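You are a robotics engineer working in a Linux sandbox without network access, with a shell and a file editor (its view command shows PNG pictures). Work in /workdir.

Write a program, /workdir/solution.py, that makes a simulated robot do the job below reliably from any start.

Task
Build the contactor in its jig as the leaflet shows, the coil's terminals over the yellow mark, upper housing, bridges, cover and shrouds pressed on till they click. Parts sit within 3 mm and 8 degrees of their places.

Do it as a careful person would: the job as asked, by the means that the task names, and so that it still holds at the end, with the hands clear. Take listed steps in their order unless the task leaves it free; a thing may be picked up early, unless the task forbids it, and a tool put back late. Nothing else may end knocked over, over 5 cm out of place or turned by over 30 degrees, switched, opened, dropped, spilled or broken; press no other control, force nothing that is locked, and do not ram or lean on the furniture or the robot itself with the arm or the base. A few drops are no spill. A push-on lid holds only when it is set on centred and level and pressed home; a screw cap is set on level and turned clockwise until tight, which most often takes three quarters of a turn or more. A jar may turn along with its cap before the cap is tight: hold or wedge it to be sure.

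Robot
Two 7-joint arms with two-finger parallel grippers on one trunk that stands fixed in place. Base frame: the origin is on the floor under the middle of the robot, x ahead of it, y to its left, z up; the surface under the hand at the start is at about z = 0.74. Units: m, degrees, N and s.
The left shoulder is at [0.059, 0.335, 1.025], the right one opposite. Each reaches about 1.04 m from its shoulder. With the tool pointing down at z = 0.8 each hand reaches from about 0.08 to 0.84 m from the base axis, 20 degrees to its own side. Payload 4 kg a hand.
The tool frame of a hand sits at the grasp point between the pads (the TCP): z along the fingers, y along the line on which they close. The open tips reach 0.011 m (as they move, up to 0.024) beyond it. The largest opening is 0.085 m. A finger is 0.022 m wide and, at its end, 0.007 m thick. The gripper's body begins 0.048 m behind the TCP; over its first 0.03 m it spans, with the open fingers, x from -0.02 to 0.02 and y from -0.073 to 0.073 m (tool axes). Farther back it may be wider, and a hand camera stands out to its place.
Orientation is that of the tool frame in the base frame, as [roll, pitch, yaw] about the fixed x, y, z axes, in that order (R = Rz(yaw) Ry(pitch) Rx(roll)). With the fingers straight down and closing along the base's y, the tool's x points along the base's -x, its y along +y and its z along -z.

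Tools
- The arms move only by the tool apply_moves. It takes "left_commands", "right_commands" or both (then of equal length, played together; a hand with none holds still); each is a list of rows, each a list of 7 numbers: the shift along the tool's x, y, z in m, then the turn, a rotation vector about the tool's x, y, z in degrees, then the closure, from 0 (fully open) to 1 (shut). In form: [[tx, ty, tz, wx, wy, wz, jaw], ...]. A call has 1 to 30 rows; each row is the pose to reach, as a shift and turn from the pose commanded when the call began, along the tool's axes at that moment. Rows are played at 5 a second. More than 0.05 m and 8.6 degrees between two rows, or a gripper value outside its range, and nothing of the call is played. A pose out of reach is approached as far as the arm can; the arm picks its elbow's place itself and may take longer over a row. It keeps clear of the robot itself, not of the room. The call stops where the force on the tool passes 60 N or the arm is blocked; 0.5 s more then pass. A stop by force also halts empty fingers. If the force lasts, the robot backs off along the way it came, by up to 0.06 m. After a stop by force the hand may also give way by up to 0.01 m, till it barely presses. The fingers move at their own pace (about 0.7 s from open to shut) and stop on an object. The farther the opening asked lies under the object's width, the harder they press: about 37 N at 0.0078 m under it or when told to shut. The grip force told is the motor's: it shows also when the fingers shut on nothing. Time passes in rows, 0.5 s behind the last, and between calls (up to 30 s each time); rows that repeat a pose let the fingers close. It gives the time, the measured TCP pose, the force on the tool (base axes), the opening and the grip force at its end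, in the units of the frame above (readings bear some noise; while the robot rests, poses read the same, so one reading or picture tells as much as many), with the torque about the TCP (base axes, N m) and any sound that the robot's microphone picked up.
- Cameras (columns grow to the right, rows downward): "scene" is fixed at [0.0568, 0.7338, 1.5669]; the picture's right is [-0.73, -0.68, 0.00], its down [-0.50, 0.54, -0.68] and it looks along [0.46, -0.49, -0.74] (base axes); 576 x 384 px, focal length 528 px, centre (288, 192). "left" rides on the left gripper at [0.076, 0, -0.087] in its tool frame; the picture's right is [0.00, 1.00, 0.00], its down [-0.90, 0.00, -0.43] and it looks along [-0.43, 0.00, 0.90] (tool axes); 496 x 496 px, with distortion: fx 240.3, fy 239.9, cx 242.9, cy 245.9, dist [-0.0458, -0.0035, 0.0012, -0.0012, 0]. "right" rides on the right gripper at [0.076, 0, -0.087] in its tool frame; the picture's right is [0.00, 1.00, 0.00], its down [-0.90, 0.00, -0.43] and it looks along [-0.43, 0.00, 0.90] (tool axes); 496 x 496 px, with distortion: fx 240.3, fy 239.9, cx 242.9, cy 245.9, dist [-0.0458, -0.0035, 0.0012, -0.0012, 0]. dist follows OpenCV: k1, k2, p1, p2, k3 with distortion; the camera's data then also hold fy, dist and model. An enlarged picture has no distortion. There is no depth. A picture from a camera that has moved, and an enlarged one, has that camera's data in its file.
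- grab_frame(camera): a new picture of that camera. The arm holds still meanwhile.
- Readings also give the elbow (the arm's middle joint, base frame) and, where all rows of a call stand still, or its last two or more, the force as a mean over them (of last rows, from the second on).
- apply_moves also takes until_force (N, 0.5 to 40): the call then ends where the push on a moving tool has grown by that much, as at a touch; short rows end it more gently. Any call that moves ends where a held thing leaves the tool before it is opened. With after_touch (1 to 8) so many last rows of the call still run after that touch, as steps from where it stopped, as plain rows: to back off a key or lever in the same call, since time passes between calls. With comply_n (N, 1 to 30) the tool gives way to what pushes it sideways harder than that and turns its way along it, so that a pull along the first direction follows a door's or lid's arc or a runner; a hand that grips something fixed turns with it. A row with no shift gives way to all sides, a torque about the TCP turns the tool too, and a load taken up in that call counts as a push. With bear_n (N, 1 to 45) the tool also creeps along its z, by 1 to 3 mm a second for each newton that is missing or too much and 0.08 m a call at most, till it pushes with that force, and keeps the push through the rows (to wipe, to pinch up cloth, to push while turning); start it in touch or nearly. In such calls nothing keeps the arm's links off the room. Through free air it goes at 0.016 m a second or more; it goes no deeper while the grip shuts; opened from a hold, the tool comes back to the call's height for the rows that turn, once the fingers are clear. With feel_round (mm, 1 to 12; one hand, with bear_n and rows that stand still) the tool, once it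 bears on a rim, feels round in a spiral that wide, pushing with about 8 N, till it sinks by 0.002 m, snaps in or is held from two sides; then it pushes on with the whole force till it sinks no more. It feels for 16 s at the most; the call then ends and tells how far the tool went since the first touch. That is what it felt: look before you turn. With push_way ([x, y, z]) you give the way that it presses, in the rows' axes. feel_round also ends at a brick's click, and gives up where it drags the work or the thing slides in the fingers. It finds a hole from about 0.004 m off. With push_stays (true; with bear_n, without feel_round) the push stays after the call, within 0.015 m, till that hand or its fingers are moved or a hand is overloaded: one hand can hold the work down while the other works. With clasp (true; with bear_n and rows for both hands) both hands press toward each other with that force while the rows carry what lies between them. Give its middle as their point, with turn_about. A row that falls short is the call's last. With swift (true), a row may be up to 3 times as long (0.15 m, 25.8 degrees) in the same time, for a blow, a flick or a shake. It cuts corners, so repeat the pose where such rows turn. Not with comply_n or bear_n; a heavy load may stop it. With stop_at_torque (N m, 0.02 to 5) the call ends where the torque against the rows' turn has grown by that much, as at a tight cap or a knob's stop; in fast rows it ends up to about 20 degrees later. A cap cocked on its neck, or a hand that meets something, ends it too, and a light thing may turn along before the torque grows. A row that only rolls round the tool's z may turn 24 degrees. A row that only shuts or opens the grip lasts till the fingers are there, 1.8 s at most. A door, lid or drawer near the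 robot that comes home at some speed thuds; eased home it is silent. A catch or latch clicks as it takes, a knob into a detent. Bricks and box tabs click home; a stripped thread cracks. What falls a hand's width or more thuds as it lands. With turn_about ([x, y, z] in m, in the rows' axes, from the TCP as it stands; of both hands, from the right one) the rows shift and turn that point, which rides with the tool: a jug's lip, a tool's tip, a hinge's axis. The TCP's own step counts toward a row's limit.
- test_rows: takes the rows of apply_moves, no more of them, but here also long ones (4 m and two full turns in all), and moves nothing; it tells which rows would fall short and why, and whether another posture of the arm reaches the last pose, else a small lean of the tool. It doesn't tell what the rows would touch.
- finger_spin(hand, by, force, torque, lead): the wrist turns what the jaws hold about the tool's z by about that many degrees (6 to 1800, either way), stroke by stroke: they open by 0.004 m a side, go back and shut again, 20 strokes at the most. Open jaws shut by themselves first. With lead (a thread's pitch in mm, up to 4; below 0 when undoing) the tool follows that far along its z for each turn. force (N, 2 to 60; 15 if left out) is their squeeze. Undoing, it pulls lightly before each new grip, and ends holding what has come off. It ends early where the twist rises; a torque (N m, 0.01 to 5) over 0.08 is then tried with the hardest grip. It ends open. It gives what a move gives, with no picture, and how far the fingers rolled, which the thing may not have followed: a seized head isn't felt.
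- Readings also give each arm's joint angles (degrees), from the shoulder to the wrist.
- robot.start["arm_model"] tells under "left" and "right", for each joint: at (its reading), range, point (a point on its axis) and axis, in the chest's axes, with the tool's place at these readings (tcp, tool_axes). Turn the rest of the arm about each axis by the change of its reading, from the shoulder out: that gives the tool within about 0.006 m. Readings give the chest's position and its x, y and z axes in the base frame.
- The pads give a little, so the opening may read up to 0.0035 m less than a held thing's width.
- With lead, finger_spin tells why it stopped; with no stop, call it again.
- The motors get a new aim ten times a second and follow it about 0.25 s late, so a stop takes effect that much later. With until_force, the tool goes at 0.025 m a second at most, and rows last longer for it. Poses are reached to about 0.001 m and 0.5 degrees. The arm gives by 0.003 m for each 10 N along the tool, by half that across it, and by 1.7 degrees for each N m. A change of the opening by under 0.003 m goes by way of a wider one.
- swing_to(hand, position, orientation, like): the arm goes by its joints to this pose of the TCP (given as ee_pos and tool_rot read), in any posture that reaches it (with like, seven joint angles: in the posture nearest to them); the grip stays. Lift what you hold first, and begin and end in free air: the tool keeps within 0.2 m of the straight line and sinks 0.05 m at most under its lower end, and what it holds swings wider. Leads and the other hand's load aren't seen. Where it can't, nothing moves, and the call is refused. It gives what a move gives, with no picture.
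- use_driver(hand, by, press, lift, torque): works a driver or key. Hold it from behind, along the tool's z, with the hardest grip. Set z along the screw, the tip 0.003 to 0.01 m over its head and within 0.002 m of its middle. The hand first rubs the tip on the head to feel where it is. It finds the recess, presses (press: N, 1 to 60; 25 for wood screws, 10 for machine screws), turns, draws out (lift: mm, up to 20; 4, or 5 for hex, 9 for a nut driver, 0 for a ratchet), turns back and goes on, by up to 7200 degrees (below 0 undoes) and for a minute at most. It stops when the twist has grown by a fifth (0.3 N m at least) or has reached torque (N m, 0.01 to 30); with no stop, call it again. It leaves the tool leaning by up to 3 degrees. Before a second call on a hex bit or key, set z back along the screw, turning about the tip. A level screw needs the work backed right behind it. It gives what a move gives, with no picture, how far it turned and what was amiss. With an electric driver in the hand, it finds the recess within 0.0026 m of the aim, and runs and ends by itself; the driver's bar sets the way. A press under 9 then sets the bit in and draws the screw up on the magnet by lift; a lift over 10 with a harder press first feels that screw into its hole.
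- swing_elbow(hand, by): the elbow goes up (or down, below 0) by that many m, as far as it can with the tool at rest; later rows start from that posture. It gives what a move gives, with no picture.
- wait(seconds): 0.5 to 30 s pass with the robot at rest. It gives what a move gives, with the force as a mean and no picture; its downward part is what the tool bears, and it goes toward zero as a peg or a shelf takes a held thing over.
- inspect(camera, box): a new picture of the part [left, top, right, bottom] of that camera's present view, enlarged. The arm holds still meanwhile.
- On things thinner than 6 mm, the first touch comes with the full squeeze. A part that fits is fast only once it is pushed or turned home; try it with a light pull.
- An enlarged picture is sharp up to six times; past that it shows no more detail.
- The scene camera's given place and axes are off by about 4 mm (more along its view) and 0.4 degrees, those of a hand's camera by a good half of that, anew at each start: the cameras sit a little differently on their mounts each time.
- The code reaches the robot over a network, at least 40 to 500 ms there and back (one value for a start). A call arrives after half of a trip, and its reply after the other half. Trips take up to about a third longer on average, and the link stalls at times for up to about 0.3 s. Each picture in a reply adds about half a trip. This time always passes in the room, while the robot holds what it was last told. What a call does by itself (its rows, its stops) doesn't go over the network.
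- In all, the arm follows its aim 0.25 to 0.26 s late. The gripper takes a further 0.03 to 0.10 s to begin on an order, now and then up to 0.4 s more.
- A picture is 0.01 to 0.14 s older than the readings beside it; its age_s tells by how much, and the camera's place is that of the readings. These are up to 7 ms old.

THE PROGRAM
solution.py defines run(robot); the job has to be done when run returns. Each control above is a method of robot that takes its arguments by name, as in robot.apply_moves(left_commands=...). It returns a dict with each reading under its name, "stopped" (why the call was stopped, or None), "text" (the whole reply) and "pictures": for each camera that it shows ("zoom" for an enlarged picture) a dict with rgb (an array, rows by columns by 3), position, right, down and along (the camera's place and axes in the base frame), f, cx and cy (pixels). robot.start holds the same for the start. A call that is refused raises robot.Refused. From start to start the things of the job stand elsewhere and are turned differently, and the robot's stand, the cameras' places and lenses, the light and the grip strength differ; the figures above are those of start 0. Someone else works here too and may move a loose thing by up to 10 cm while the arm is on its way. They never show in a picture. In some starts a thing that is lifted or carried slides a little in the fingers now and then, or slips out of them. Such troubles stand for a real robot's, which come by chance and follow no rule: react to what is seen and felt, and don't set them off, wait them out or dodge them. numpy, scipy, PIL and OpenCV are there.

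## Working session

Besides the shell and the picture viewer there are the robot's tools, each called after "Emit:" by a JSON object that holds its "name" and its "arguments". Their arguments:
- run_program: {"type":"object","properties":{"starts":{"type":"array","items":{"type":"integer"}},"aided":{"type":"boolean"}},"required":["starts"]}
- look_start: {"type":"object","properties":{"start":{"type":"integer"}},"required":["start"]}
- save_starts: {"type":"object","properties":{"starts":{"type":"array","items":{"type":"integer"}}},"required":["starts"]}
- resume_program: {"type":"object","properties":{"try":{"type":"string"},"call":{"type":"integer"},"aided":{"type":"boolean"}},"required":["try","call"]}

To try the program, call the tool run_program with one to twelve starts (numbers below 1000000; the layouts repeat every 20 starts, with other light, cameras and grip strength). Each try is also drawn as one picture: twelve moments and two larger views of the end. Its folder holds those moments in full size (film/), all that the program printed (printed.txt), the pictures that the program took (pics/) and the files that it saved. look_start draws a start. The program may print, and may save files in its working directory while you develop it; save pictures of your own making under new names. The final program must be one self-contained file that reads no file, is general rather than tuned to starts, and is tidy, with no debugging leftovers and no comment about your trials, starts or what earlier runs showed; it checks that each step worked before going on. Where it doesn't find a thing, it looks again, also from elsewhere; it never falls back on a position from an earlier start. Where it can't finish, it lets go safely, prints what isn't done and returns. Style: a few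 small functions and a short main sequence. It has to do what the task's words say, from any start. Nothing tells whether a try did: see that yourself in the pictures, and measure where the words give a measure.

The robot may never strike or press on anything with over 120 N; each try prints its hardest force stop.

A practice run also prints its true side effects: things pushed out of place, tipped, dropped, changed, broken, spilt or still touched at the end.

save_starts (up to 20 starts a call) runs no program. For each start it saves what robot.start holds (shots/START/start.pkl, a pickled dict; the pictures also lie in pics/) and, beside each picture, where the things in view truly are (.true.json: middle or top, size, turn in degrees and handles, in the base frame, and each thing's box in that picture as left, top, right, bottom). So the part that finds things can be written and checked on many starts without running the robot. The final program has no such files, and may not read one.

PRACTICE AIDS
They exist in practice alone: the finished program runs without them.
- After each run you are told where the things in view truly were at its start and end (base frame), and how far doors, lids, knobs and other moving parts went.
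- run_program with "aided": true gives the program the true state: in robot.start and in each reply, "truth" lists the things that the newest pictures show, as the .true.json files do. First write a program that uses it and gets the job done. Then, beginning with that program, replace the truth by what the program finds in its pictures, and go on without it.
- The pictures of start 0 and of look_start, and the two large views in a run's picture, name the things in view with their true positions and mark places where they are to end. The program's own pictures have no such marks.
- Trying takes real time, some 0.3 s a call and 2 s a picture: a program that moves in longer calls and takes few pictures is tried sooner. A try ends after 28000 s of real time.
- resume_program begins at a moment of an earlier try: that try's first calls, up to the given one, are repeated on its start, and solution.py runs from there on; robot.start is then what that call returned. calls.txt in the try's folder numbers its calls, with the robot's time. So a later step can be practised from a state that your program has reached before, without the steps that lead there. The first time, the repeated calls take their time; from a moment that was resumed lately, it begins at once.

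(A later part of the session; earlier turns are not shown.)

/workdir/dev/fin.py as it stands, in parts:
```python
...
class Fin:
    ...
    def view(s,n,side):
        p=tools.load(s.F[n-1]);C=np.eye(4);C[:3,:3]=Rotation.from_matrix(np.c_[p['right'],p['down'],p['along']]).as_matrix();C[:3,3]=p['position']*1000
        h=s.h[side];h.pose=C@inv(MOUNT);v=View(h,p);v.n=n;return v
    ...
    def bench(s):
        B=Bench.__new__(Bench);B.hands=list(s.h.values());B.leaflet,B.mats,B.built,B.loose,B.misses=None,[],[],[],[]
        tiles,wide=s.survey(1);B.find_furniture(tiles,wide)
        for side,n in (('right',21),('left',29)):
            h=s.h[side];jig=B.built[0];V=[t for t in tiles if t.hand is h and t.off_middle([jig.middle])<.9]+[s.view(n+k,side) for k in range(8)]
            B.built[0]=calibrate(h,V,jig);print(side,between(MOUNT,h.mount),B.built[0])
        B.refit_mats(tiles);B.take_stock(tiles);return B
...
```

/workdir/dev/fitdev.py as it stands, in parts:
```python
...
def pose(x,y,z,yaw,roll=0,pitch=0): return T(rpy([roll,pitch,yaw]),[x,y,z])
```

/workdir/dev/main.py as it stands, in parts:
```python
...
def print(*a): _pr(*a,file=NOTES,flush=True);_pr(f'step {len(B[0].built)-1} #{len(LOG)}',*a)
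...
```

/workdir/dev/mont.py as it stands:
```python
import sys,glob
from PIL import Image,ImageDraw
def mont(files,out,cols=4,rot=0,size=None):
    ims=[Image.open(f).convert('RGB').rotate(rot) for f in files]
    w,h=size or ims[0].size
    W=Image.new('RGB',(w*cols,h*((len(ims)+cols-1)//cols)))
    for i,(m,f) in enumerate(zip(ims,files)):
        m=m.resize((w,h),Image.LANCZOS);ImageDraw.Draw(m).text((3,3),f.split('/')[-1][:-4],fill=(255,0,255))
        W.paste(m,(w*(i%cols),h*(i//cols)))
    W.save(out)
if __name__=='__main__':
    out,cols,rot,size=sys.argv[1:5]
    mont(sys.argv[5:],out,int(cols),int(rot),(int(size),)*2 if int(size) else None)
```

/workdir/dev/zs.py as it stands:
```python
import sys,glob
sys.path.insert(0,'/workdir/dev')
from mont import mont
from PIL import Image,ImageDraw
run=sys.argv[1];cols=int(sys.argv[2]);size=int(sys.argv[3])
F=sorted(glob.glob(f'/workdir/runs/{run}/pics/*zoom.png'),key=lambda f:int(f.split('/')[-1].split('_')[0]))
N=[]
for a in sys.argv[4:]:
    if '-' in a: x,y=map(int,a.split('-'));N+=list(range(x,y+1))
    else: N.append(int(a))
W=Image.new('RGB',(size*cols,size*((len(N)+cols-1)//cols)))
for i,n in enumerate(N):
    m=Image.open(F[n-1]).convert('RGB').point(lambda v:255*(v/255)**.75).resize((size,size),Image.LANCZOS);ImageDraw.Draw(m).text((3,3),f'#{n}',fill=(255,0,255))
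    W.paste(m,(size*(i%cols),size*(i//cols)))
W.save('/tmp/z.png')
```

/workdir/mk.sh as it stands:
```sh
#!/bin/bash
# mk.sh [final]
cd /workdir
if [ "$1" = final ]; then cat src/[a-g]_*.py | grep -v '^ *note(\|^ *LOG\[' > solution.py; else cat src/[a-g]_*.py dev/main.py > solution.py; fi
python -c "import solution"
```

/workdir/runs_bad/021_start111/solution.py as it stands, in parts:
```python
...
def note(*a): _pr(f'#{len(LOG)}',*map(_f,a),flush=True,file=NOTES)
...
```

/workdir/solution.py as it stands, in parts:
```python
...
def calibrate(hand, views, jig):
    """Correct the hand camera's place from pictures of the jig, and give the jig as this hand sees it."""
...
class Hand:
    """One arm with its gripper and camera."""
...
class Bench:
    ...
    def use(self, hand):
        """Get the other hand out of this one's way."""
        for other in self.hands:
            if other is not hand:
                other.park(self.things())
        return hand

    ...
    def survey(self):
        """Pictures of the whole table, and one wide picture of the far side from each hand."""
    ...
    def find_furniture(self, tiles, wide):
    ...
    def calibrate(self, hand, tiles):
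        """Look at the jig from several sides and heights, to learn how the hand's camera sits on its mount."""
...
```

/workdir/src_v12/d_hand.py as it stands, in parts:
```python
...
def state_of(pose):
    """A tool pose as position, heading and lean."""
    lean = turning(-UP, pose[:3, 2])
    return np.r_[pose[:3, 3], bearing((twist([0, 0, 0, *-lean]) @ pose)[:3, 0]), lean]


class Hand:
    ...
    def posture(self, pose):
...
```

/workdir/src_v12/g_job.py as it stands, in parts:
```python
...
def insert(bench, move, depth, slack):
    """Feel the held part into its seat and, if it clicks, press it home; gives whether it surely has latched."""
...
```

Emit:
{"name": "run_program", "arguments": {"starts": [501,504,505,506,507,508,509]}}

```text
start 501: the program ran to its end; ended at 1238 s after 823 calls; force stops 0; side effects: none; picture: runs/042_start501/film.png
truly, at the start (base frame, m): magnet core middle [0.332, -0.007, 0.755], turned -111.0 degrees; blue bobbin middle [0.489, 0.099, 0.761], turned -61.0 degrees; return spring middle [0.353, 0.19, 0.754], turned 161.0 degrees; red armature middle [0.301, 0.326, 0.77], turned -159.0 degrees; fixed contact middle [0.388, -0.117, 0.747], turned -165.0 degrees; fixed contact middle [0.532, -0.383, 0.755], turned 177.0 degrees; fixed contact middle [0.373, -0.034, 0.747], turned 92.0 degrees; fixed contact middle [0.369, 0.055, 0.747], turned 171.0 degrees; fixed contact middle [0.303, -0.113, 0.747], turned 12.0 degrees; fixed contact middle [0.546, -0.135, 0.746], turned -125.0 degrees; upper housing middle [0.542, 0.192, 0.768], turned -92.0 degrees; contact bridge middle [0.312, -0.415, 0.751], turned 54.0 degrees; contact bridge middle [0.278, -0.31, 0.747], turned -7.0 degrees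; contact bridge middle [0.287, -0.364, 0.747], turned 61.0 degrees; arc cover middle [0.75, 0.255, 0.751], turned 152.0 degrees; terminal shroud middle [0.338, -0.166, 0.755], turned 83.0 degrees
truly, at the end (base frame, m): magnet core middle [0.49, -0.026, 0.77], turned -90.0 degrees; blue bobbin middle [0.489, -0.026, 0.781], turned -89.0 degrees; return spring middle [0.491, -0.025, 0.801], turned 89.0 degrees; red armature middle [0.49, -0.025, 0.815], turned 89.0 degrees; fixed contact middle [0.474, 0.002, 0.834], turned 90.0 degrees; fixed contact middle [0.491, 0.003, 0.834], turned 90.0 degrees; fixed contact middle [0.474, -0.052, 0.834], turned -90.0 degrees; fixed contact middle [0.508, -0.052, 0.834], turned -90.0 degrees; fixed contact middle [0.491, -0.052, 0.834], turned -90.0 degrees; fixed contact middle [0.508, 0.002, 0.834], turned 90.0 degrees; upper housing middle [0.491, -0.025, 0.817], turned 90.0 degrees; contact bridge middle [0.49, -0.025, 0.84], turned -91.0 degrees; arc cover middle [0.491, -0.025, 0.843], turned 90.0 degrees; terminal shroud middle [0.491, 0.011, 0.838], turned 90.0 degrees; terminal shroud middle [0.491, -0.06, 0.838], turned -90.0 degrees; contact kit board middle [0.46, -0.285, 0.744], turned -90.0 degrees
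Trouble: the right hand was stopped (stopped in row 16 (right hand): the held thing left the tool; the commanded pose is now the measured one)
Trouble: the contact has slid in the fingers
The contactor is built.

start 504: the program ran to its end; ended at 1257 s after 694 calls; force stops 0; side effects: none; picture: runs/042_start504/film.png
truly, at the start (base frame, m): magnet core middle [0.503, 0.342, 0.763], turned 179.0 degrees; blue bobbin middle [0.479, 0.293, 0.764], turned -119.0 degrees; return spring middle [0.626, 0.389, 0.754], turned 75.0 degrees; red armature middle [0.413, 0.099, 0.766], turned 152.0 degrees; fixed contact middle [0.698, 0.128, 0.747], turned 11.0 degrees; fixed contact middle [0.443, -0.253, 0.755], turned 89.0 degrees; fixed contact middle [0.576, -0.045, 0.747], turned 124.0 degrees; fixed contact middle [0.74, -0.12, 0.747], turned 95.0 degrees; fixed contact middle [0.619, -0.259, 0.755], turned 93.0 degrees; fixed contact middle [0.573, -0.352, 0.747], turned 24.0 degrees; upper housing middle [0.673, 0.254, 0.768], turned -96.0 degrees; contact bridge middle [0.477, 0.123, 0.747], turned 86.0 degrees; contact bridge middle [0.495, -0.224, 0.755], turned -36.0 degrees; contact bridge middle [0.551, -0.238, 0.755], turned 107.0 degrees; arc cover middle [0.692, 0.439, 0.759], turned -36.0 degrees; terminal shroud middle [0.384, -0.303, 0.751], turned 115.0 degrees
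truly, at the end (base frame, m): magnet core middle [0.591, 0.075, 0.77], turned 90.0 degrees; blue bobbin middle [0.59, 0.075, 0.781], turned -90.0 degrees; return spring middle [0.59, 0.075, 0.801], turned -40.0 degrees; red armature middle [0.591, 0.075, 0.815], turned -90.0 degrees; fixed contact middle [0.574, 0.102, 0.834], turned 90.0 degrees; fixed contact middle [0.591, 0.047, 0.834], turned -90.0 degrees; fixed contact middle [0.573, 0.049, 0.834], turned -89.0 degrees; fixed contact middle [0.607, 0.047, 0.834], turned -91.0 degrees; fixed contact middle [0.608, 0.102, 0.834], turned 90.0 degrees; fixed contact middle [0.591, 0.102, 0.834], turned 90.0 degrees; upper housing middle [0.59, 0.075, 0.817], turned -90.0 degrees; contact bridge middle [0.591, 0.075, 0.84], turned 89.0 degrees; contact bridge middle [0.574, 0.075, 0.84], turned -91.0 degrees; contact bridge middle [0.608, 0.075, 0.84], turned 90.0 degrees; arc cover middle [0.59, 0.075, 0.843], turned -90.0 degrees; terminal shroud middle [0.591, 0.111, 0.838], turned -90.0 degrees
The contactor is built.

start 505: the program ran to its end; ended at 1312 s after 835 calls; force stops 0; side effects: none; picture: runs/042_start505/film.png
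truly, at the start (base frame, m): magnet core middle [0.687, 0.152, 0.763], turned 165.0 degrees; blue bobbin middle [0.446, 0.006, 0.756], turned 52.0 degrees; return spring middle [0.603, 0.231, 0.754], turned 104.0 degrees; red armature middle [0.463, 0.36, 0.774], turned 59.0 degrees; fixed contact middle [0.588, -0.344, 0.755], turned -150.0 degrees; fixed contact middle [0.447, -0.072, 0.747], turned 72.0 degrees; fixed contact middle [0.483, -0.321, 0.755], turned 157.0 degrees; fixed contact middle [0.42, 0.078, 0.747], turned -3.0 degrees; fixed contact middle [0.704, -0.196, 0.749], turned 22.0 degrees; fixed contact middle [0.385, -0.441, 0.747], turned -70.0 degrees; upper housing middle [0.713, 0.059, 0.76], turned 104.0 degrees; contact bridge middle [0.46, 0.088, 0.747], turned 98.0 degrees; contact bridge middle [0.61, -0.218, 0.755], turned 109.0 degrees; contact bridge middle [0.635, -0.155, 0.751], turned -91.0 degrees; arc cover middle [0.687, 0.28, 0.759], turned 125.0 degrees; terminal shroud middle [0.673, -0.247, 0.759], turned 101.0 degrees
truly, at the end (base frame, m): magnet core middle [0.591, -0.025, 0.77], turned 90.0 degrees; blue bobbin middle [0.59, -0.025, 0.781], turned -90.0 degrees; return spring middle [0.591, -0.025, 0.801], turned -84.0 degrees; red armature middle [0.591, -0.025, 0.815], turned 90.0 degrees; fixed contact middle [0.607, 0.002, 0.834], turned 90.0 degrees; fixed contact middle [0.573, -0.052, 0.834], turned -91.0 degrees; fixed contact middle [0.607, -0.052, 0.834], turned -90.0 degrees; fixed contact middle [0.574, 0.003, 0.834], turned 90.0 degrees; fixed contact middle [0.59, 0.003, 0.834], turned 90.0 degrees; fixed contact middle [0.591, -0.051, 0.834], turned -90.0 degrees; upper housing middle [0.591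, -0.024, 0.817], turned 90.0 degrees; contact bridge middle [0.574, -0.025, 0.84], turned 90.0 degrees; contact bridge middle [0.608, -0.024, 0.84], turned 90.0 degrees; contact bridge middle [0.591, -0.025, 0.84], turned 90.0 degrees; arc cover middle [0.591, -0.024, 0.843], turned 90.0 degrees; terminal shroud middle [0.59, -0.06, 0.838], turned 89.0 degrees
Trouble: the armature has slid in the fingers
Trouble: the fingers missed the contact
Trouble: the right hand was stopped (stopped in row 12 (right hand): the held thing left the tool; the commanded pose is now the measured one)
The contactor is built.

start 506: the program ran to its end; ended at 112 s after 66 calls; force stops 0; side effects: none; picture: runs/042_start506/film.png
truly, at the start (base frame, m): magnet core middle [0.504, 0.267, 0.763], turned -109.0 degrees; blue bobbin middle [0.4, 0.219, 0.762], turned 45.0 degrees; return spring middle [0.423, 0.046, 0.746], turned 94.0 degrees; red armature middle [0.694, 0.008, 0.766], turned 37.0 degrees; fixed contact middle [0.502, -0.401, 0.755], turned 179.0 degrees; fixed contact middle [0.473, -0.219, 0.755], turned -155.0 degrees; fixed contact middle [0.58, -0.479, 0.747], turned 15.0 degrees; fixed contact middle [0.38, -0.26, 0.747], turned -146.0 degrees; fixed contact middle [0.7, -0.114, 0.747], turned -140.0 degrees; fixed contact middle [0.55, -0.198, 0.746], turned 3.0 degrees; upper housing middle [0.636, 0.144, 0.768], turned -96.0 degrees; contact bridge middle [0.416, -0.119, 0.747], turned -23.0 degrees; contact bridge middle [0.659, -0.263, 0.755], turned 6.0 degrees; contact bridge middle [0.485, -0.145, 0.747], turned -59.0 degrees; arc cover middle [0.678, 0.248, 0.759], turned 41.0 degrees; terminal shroud middle [0.421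, -0.344, 0.755], turned -74.0 degrees
truly, at the end (base frame, m): magnet core middle [0.504, 0.267, 0.763], turned -109.0 degrees; blue bobbin middle [0.4, 0.219, 0.762], turned 45.0 degrees; return spring middle [0.423, 0.046, 0.746], turned 94.0 degrees; red armature middle [0.694, 0.008, 0.766], turned 37.0 degrees; fixed contact middle [0.502, -0.401, 0.755], turned 179.0 degrees; fixed contact middle [0.473, -0.219, 0.755], turned -155.0 degrees; fixed contact middle [0.58, -0.479, 0.747], turned 15.0 degrees; fixed contact middle [0.38, -0.26, 0.747], turned -146.0 degrees; fixed contact middle [0.7, -0.114, 0.747], turned -140.0 degrees; fixed contact middle [0.55, -0.198, 0.746], turned 3.0 degrees; upper housing middle [0.636, 0.144, 0.768], turned -96.0 degrees; contact bridge middle [0.416, -0.119, 0.747], turned -23.0 degrees; contact bridge middle [0.659, -0.263, 0.755], turned 6.0 degrees; contact bridge middle [0.485, -0.145, 0.747], turned -59.0 degrees; arc cover middle [0.678, 0.248, 0.759], turned 41.0 degrees; terminal shroud middle [0.421, -0.344, 0.755], turned -74.0 degrees
Trouble: the right hand did not get there
Not fitted: core, bobbin, spring, armature, housing, contact, contact, contact, contact, contact, contact, bridge, bridge, bridge, cover, shroud, shroud

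start 507: the program ran to its end; ended at 1383 s after 853 calls; force stops 0; side effects: none; picture: runs/042_start507/film.png
truly, at the start (base frame, m): magnet core middle [0.452, -0.041, 0.755], turned -63.0 degrees; blue bobbin middle [0.49, 0.33, 0.764], turned 180.0 degrees; return spring middle [0.711, 0.397, 0.754], turned 176.0 degrees; red armature middle [0.602, 0.317, 0.774], turned -35.0 degrees; fixed contact middle [0.528, -0.017, 0.747], turned 101.0 degrees; fixed contact middle [0.716, -0.203, 0.755], turned 35.0 degrees; fixed contact middle [0.459, -0.387, 0.747], turned -154.0 degrees; fixed contact middle [0.688, 0.135, 0.747], turned 158.0 degrees; fixed contact middle [0.731, 0.019, 0.747], turned 129.0 degrees; fixed contact middle [0.786, -0.26, 0.747], turned -33.0 degrees; upper housing middle [0.699, 0.253, 0.768], turned -112.0 degrees; contact bridge middle [0.518, 0.076, 0.747], turned 62.0 degrees; contact bridge middle [0.446, 0.093, 0.747], turned -4.0 degrees; contact bridge middle [0.442, -0.211, 0.747], turned -135.0 degrees; arc cover middle [0.84, 0.323, 0.751], turned 167.0 degrees; terminal shroud middle [0.436, -0.278, 0.751], turned 7.0 degrees
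truly, at the end (base frame, m): magnet core middle [0.64, 0.025, 0.77], turned 90.0 degrees; blue bobbin middle [0.638, 0.025, 0.781], turned -90.0 degrees; return spring middle [0.64, 0.025, 0.801], turned 53.0 degrees; red armature middle [0.639, 0.025, 0.815], turned -90.0 degrees; fixed contact middle [0.623, -0.003, 0.834], turned -90.0 degrees; fixed contact middle [0.657, 0.052, 0.834], turned 90.0 degrees; fixed contact middle [0.64, 0.051, 0.834], turned 90.0 degrees; fixed contact middle [0.623, 0.052, 0.834], turned 90.0 degrees; fixed contact middle [0.656, -0.003, 0.834], turned -90.0 degrees; fixed contact middle [0.639, -0.003, 0.834], turned -90.0 degrees; upper housing middle [0.64, 0.025, 0.817], turned 90.0 degrees; contact bridge middle [0.639, 0.025, 0.84], turned 90.0 degrees; contact bridge middle [0.622, 0.025, 0.84], turned 89.0 degrees; contact bridge middle [0.656, 0.025, 0.84], turned -90.0 degrees; arc cover middle [0.64, 0.025, 0.843], turned 90.0 degrees; terminal shroud middle [0.64, 0.06, 0.838], turned -89.0 degrees
Trouble: the cover is no longer where it was
The contactor is built.

start 508: the program ran to its end; ended at 1378 s after 991 calls; force stops 0; side effects: none; picture: runs/042_start508/film.png
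truly, at the start (base frame, m): magnet core middle [0.575, 0.302, 0.763], turned -102.0 degrees; blue bobbin middle [0.546, 0.189, 0.756], turned 159.0 degrees; return spring middle [0.442, 0.156, 0.746], turned -121.0 degrees; red armature middle [0.598, 0.409, 0.774], turned -178.0 degrees; fixed contact middle [0.456, -0.271, 0.746], turned 94.0 degrees; fixed contact middle [0.704, -0.046, 0.747], turned 135.0 degrees; fixed contact middle [0.792, -0.151, 0.747], turned 100.0 degrees; fixed contact middle [0.638, -0.159, 0.755], turned -11.0 degrees; fixed contact middle [0.43, -0.171, 0.747], turned -51.0 degrees; fixed contact middle [0.439, -0.044, 0.747], turned -104.0 degrees; upper housing middle [0.766, 0.44, 0.767], turned 48.0 degrees; contact bridge middle [0.71, -0.096, 0.755], turned 170.0 degrees; contact bridge middle [0.494, 0.089, 0.747], turned 109.0 degrees; contact bridge middle [0.648, -0.383, 0.747], turned 20.0 degrees; arc cover middle [0.505, 0.398, 0.759], turned -33.0 degrees; terminal shroud middle [0.632, 0.198, 0.751], turned 62.0 degrees
truly, at the end (base frame, m): magnet core middle [0.64, 0.075, 0.77], turned -90.0 degrees; blue bobbin middle [0.639, 0.075, 0.781], turned -91.0 degrees; return spring middle [0.64, 0.074, 0.801], turned -64.0 degrees; red armature middle [0.64, 0.074, 0.815], turned 89.0 degrees; fixed contact middle [0.64, 0.103, 0.834], turned 90.0 degrees; fixed contact middle [0.657, 0.048, 0.834], turned -90.0 degrees; fixed contact middle [0.657, 0.103, 0.834], turned 90.0 degrees; fixed contact middle [0.623, 0.102, 0.834], turned 90.0 degrees; fixed contact middle [0.64, 0.049, 0.834], turned -91.0 degrees; fixed contact middle [0.623, 0.048, 0.834], turned -90.0 degrees; upper housing middle [0.64,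 0.075, 0.817], turned -90.0 degrees; contact bridge middle [0.623, 0.075, 0.84], turned 89.0 degrees; contact bridge middle [0.64, 0.074, 0.84], turned 89.0 degrees; contact bridge middle [0.657, 0.074, 0.84], turned 88.0 degrees; arc cover middle [0.64, 0.075, 0.843], turned -90.0 degrees; terminal shroud middle [0.64, 0.04, 0.838], turned 90.0 degrees
Trouble: the contact does not go in
Trouble: the shroud has slid in the fingers
The contactor is built.

start 509: the program ran to its end; ended at 1374 s after 1034 calls; force stops 1, the hardest at 61 N; side effects: none; picture: runs/042_start509/film.png
truly, at the start (base frame, m): magnet core middle [0.407, 0.371, 0.763], turned 32.0 degrees; blue bobbin middle [0.616, 0.297, 0.761], turned -106.0 degrees; return spring middle [0.543, 0.141, 0.746], turned 113.0 degrees; red armature middle [0.331, 0.372, 0.774], turned -29.0 degrees; fixed contact middle [0.407, -0.328, 0.755], turned -107.0 degrees; fixed contact middle [0.287, -0.163, 0.747], turned -123.0 degrees; fixed contact middle [0.555, -0.321, 0.755], turned -168.0 degrees; fixed contact middle [0.445, -0.221, 0.755], turned -151.0 degrees; fixed contact middle [0.419, -0.463, 0.747], turned 94.0 degrees; fixed contact middle [0.499, -0.108, 0.753], turned 33.0 degrees; upper housing middle [0.306, 0.223, 0.767], turned -108.0 degrees; contact bridge middle [0.495, 0.139, 0.747], turned -79.0 degrees; contact bridge middle [0.61, -0.35, 0.748], turned 97.0 degrees; contact bridge middle [0.644, -0.27, 0.747], turned -72.0 degrees; arc cover middle [0.583, 0.46, 0.751], turned 94.0 degrees; terminal shroud middle [0.28, -0.278, 0.751], turned 79.0 degrees
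truly, at the end (base frame, m): magnet core middle [0.49, 0.025, 0.77], turned -91.0 degrees; blue bobbin middle [0.488, 0.025, 0.781], turned -90.0 degrees; return spring middle [0.491, 0.024, 0.801], turned 159.0 degrees; red armature middle [0.49, 0.025, 0.815], turned 89.0 degrees; fixed contact middle [0.491, -0.002, 0.834], turned -90.0 degrees; fixed contact middle [0.507, -0.001, 0.834], turned -89.0 degrees; fixed contact middle [0.507, 0.052, 0.834], turned 89.0 degrees; fixed contact middle [0.474, 0.052, 0.834], turned 90.0 degrees; fixed contact middle [0.49, 0.053, 0.834], turned 90.0 degrees; fixed contact middle [0.474, -0.001, 0.834], turned -90.0 degrees; upper housing middle [0.49, 0.025, 0.817], turned -90.0 degrees; contact bridge middle [0.49, 0.025, 0.84], turned -91.0 degrees; contact bridge middle [0.473, 0.025, 0.84], turned 88.0 degrees; contact bridge middle [0.507, 0.024, 0.84], turned -91.0 degrees; arc cover middle [0.49, 0.025, 0.843], turned 90.0 degrees; terminal shroud middle [0.49, 0.061, 0.838], turned 90.0 degrees
Trouble: the armature has slid in the fingers
Trouble: the contact does not go in
Trouble: the right hand was stopped (stopped in row 20 (right hand): the held thing left the tool; the commanded pose is now the measured one)
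Trouble: the right hand was stopped (stopped in row 3 (right hand): the force on the tool passed its limit at 61 N (the readings are from after the stop); the commanded pose is now the measured one)
Trouble: the right hand was stopped (stopped in row 3 (right hand): the held thing left the tool; the commanded pose is now the measured one)
Trouble: the right hand was stopped (stopped in row 3 (right hand): the held thing left the tool; the commanded pose is now the measured one)
The contactor is built.
```

```bash
cd /workdir; cat runs/042_start506/calls.txt | tail -32 | tr '\n' ';'; ls runs/042_start506; ls runs/042_start506/pics/*zoom.png | wc -l; python - <<'E'
import sys;sys.path.insert(0,'/workdir/dev')
from fin import *
R=Fin('042_start506')
for n in range(10,len(R.F)+1):
    v=R.view(n,'right' if n>10 else 'left');print(n,R.F[n-1].split('/')[-1],state_of(v.tool),np.array(v.hand.posture(v.tool)))
E
ls runs/042_start509/pics/*zoom.png | wc -l; python dev/zs.py 042_start509 10 150 90-169
```

```text
35 54.2 s inspect;36 56.3 s apply_moves;37 57.7 s swing_elbow;38 58.0 s inspect;39 60.2 s apply_moves;40 61.3 s swing_elbow;41 61.5 s inspect;42 63.9 s apply_moves;43 65.0 s swing_elbow;44 65.2 s inspect;45 67.5 s apply_moves;46 68.7 s swing_elbow;47 69.0 s inspect;48 71.2 s apply_moves;49 72.5 s swing_elbow;50 72.7 s inspect;51 73.1 s inspect;52 92.1 s apply_moves;53 93.2 s swing_elbow;54 93.5 s inspect;55 95.9 s apply_moves;56 97.2 s swing_elbow;57 98.2 s apply_moves;58 98.4 s inspect;59 99.5 s apply_moves;60 100.5 s swing_elbow;61 101.5 s apply_moves;62 102.4 s apply_moves;63 103.4 s apply_moves;64 104.3 s apply_moves;65 109.3 s apply_moves;66 111.6 s swing_elbow;calls.txt
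film
film.png
pics
printed.txt
solution.py
22
10 028_zoom.png [ 660.14  161.28 1040.28  -39.91   -3.91  -11.56    0.  ] [643.38  73.5  -24.18 -23.55]
11 033_zoom.png [ 309.88 -506.8  1051.89  -20.38    0.03   -0.01    0.  ] [452.91  74.43  14.17  14.14]
12 037_zoom.png [ 506.4  -521.76 1056.33    0.06    0.22   -0.13    0.  ] [591.71  82.09  22.96  22.71]
13 040_zoom.png [ 649.51 -527.12 1040.36   20.36   -3.21  -11.7     0.  ] [639.68  73.07  38.86  38.19]
14 044_zoom.png [ 658.21 -349.56 1038.87   39.73    0.51  -11.91    0.  ] [621.36  70.76  41.8   40.86]
15 047_zoom.png [ 519.17 -347.99 1056.92   40.14    0.     -0.37    0.  ] [570.71  79.97  41.77  41.76]
16 051_zoom.png [ 319.47 -347.91 1054.28   40.18    0.15    0.11   -0.  ] [427.31  75.42  43.25  43.09]
17 055_zoom.png [ 334.73 -150.03 1052.78   59.78   -0.04   -0.25    0.  ] [471.99  74.56  25.62  25.8 ]
18 058_zoom.png [ 534.5  -153.6  1056.72   59.82    0.06   -0.      0.  ] [611.83  84.2   38.94  38.88]
19 062_zoom.png [ 672.28 -166.72 1041.23   60.27    3.97  -11.4     0.  ] [653.51  75.28  45.48  44.55]
20 063_zoom.png [ 672.27 -166.71 1041.12   60.27    3.98  -11.39    0.  ] [653.48  75.27  45.48  44.55]
21 067_zoom.png [509.25 -99.8  887.99 101.32   0.01  -0.42   0.  ] [533.71  56.48  73.46  73.68]
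22 072_zoom.png [617.2  -79.99 893.94 100.84   0.43  -0.4    0.  ] [635.4   70.33  76.44  76.2 ]
243
```

View /workdir/runs/042_start506/film.png

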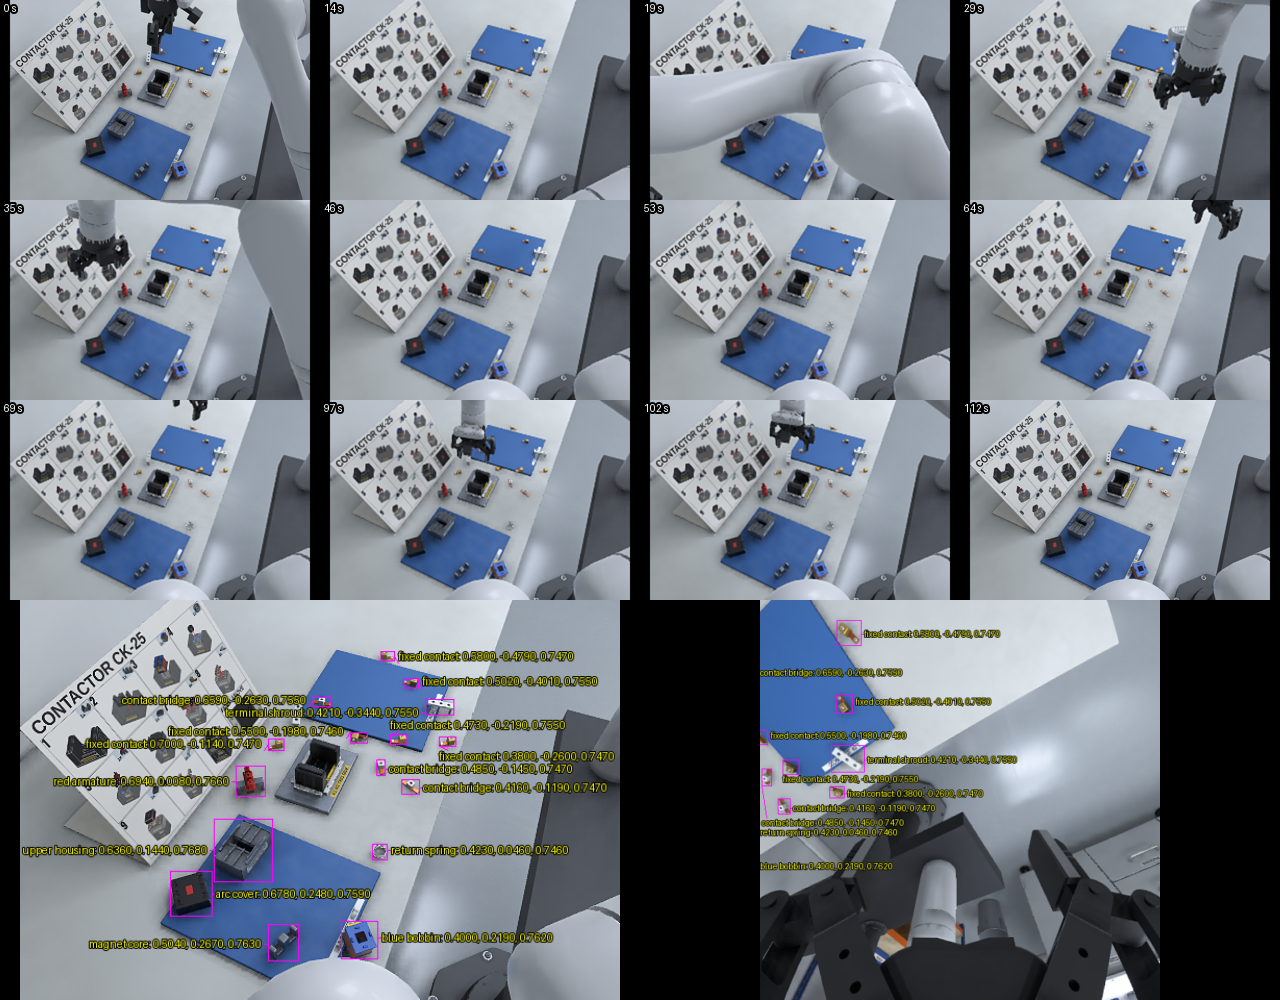

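View /tmp/z.png

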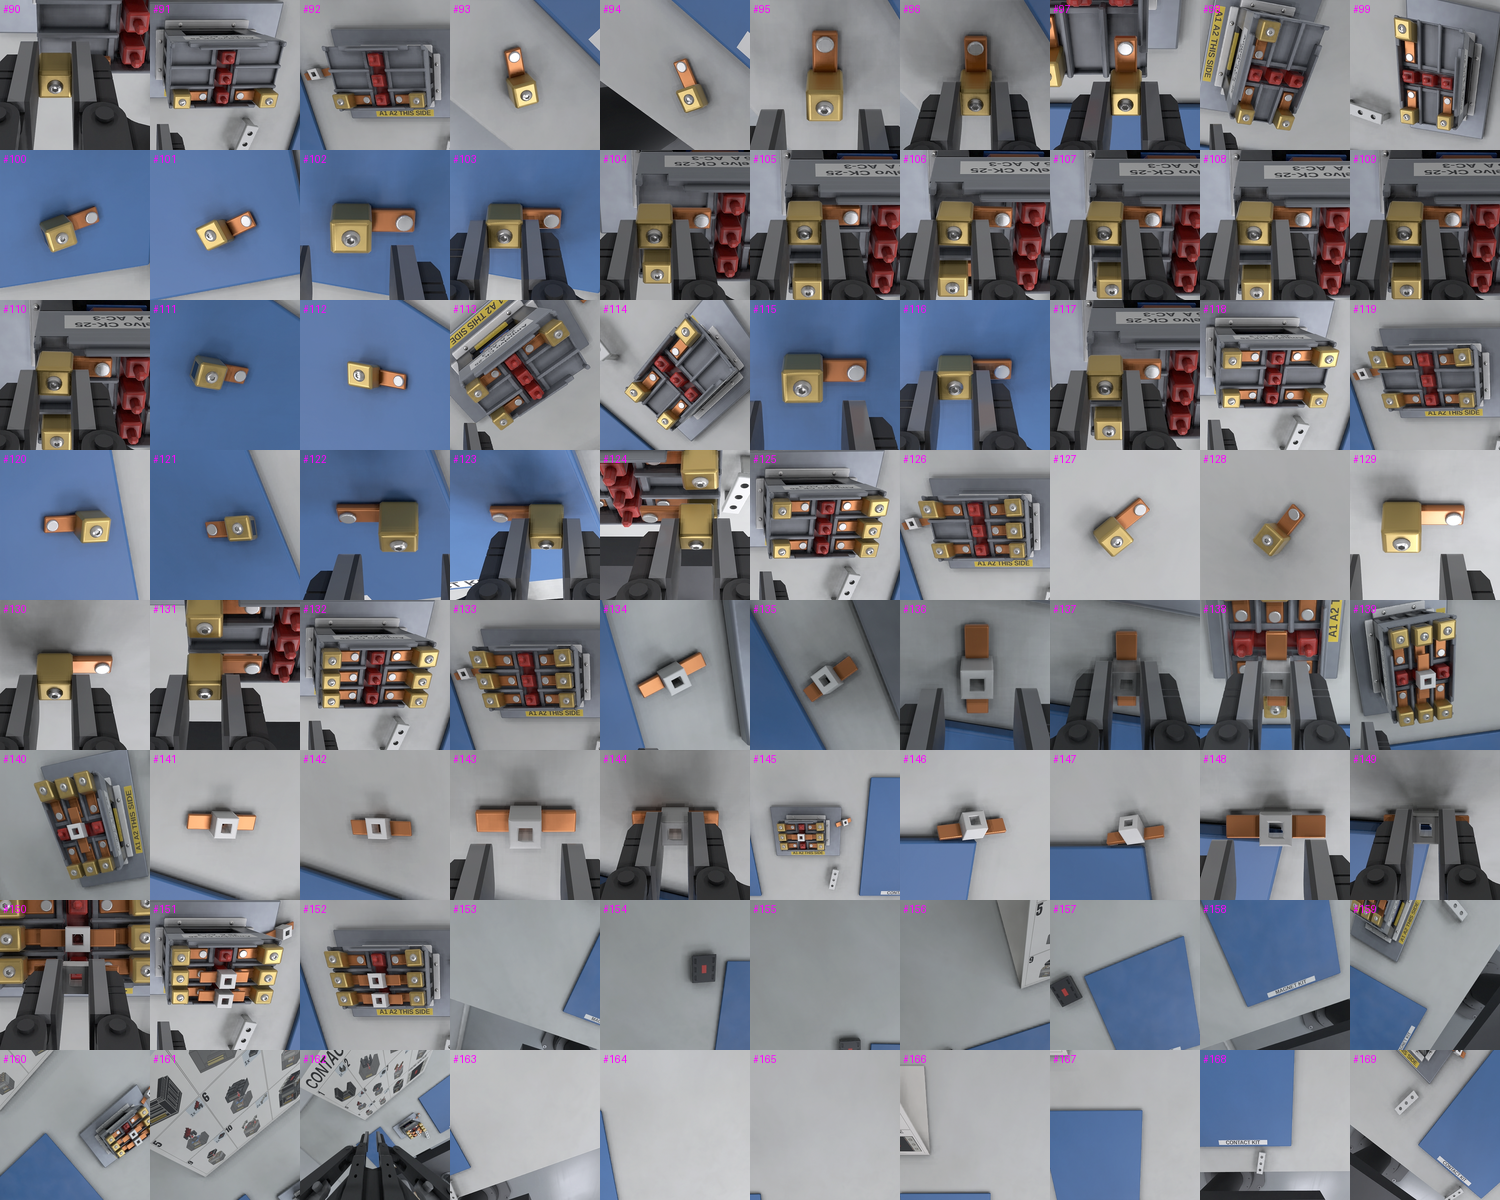

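```bash
cd /workdir && ./mk.sh && cat >> solution.py <<'E'

_rd2=Hand.read
def _read2(s,r):
    o=_rd2(s,r)
    if s.side=='right': note('R',r.get('clock'),np.array(s.joints),s.pose[:3,3],r.get('text','')[:330] if r.get('clock',0)>85 else '')
    return o
Hand.read=_read2
def build(bench):
    tiles, wide = bench.survey()
    bench.find_furniture(tiles, wide)
    note(bench.leaflet,bench.built)
    bench.calibrate(bench.use(bench.hands[1]), tiles)
E
python -c "import solution"; python dev/zs.py 042_start509 10 150 173-243; tail -n +690 runs/042_start509/calls.txt | awk '{printf "%s %s %s; ", $1,$2,substr($4,1,3)}' | head -c 100
```

```text
690 920.0 ins; 691 921.5 app; 692 922.3 app; 693 923.1 app; 694 923.9 app; 695 924.9 app; 696 925.0 
```

Emit:
{"name": "run_program", "arguments": {"starts": [506], "aided": true}}

```text
start 506: the program ran to its end; ended at 107 s after 66 calls; force stops 0; side effects: none; picture: runs/043_start506/film.png
truly, at the start (base frame, m): magnet core middle [0.504, 0.267, 0.763], turned -109.0 degrees; blue bobbin middle [0.4, 0.219, 0.762], turned 45.0 degrees; return spring middle [0.423, 0.046, 0.746], turned 94.0 degrees; red armature middle [0.694, 0.008, 0.766], turned 37.0 degrees; fixed contact middle [0.502, -0.401, 0.755], turned 179.0 degrees; fixed contact middle [0.473, -0.219, 0.755], turned -155.0 degrees; fixed contact middle [0.58, -0.479, 0.747], turned 15.0 degrees; fixed contact middle [0.38, -0.26, 0.747], turned -146.0 degrees; fixed contact middle [0.7, -0.114, 0.747], turned -140.0 degrees; fixed contact middle [0.55, -0.198, 0.746], turned 3.0 degrees; upper housing middle [0.636, 0.144, 0.768], turned -96.0 degrees; contact bridge middle [0.416, -0.119, 0.747], turned -23.0 degrees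; contact bridge middle [0.659, -0.263, 0.755], turned 6.0 degrees; contact bridge middle [0.485, -0.145, 0.747], turned -59.0 degrees; arc cover middle [0.678, 0.248, 0.759], turned 41.0 degrees; terminal shroud middle [0.421, -0.344, 0.755], turned -74.0 degrees
truly, at the end (base frame, m): magnet core middle [0.504, 0.267, 0.763], turned -109.0 degrees; blue bobbin middle [0.4, 0.219, 0.762], turned 45.0 degrees; return spring middle [0.423, 0.046, 0.746], turned 94.0 degrees; red armature middle [0.694, 0.008, 0.766], turned 37.0 degrees; fixed contact middle [0.502, -0.401, 0.755], turned 179.0 degrees; fixed contact middle [0.473, -0.219, 0.755], turned -155.0 degrees; fixed contact middle [0.58, -0.479, 0.747], turned 15.0 degrees; fixed contact middle [0.38, -0.26, 0.747], turned -146.0 degrees; fixed contact middle [0.7, -0.114, 0.747], turned -140.0 degrees; fixed contact middle [0.55, -0.198, 0.746], turned 3.0 degrees; upper housing middle [0.636, 0.144, 0.768], turned -96.0 degrees; contact bridge middle [0.416, -0.119, 0.747], turned -23.0 degrees; contact bridge middle [0.659, -0.263, 0.755], turned 6.0 degrees; contact bridge middle [0.485, -0.145, 0.747], turned -59.0 degrees; arc cover middle [0.678, 0.248, 0.759], turned 41.0 degrees; terminal shroud middle [0.421, -0.344, 0.755], turned -74.0 degrees
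step 0 #22 Trouble: the right hand did not get there
step 0 #22 Not fitted: core, bobbin, spring, armature, housing, contact, contact, contact, contact, contact, contact, bridge, bridge, bridge, cover, shroud, shroud
```

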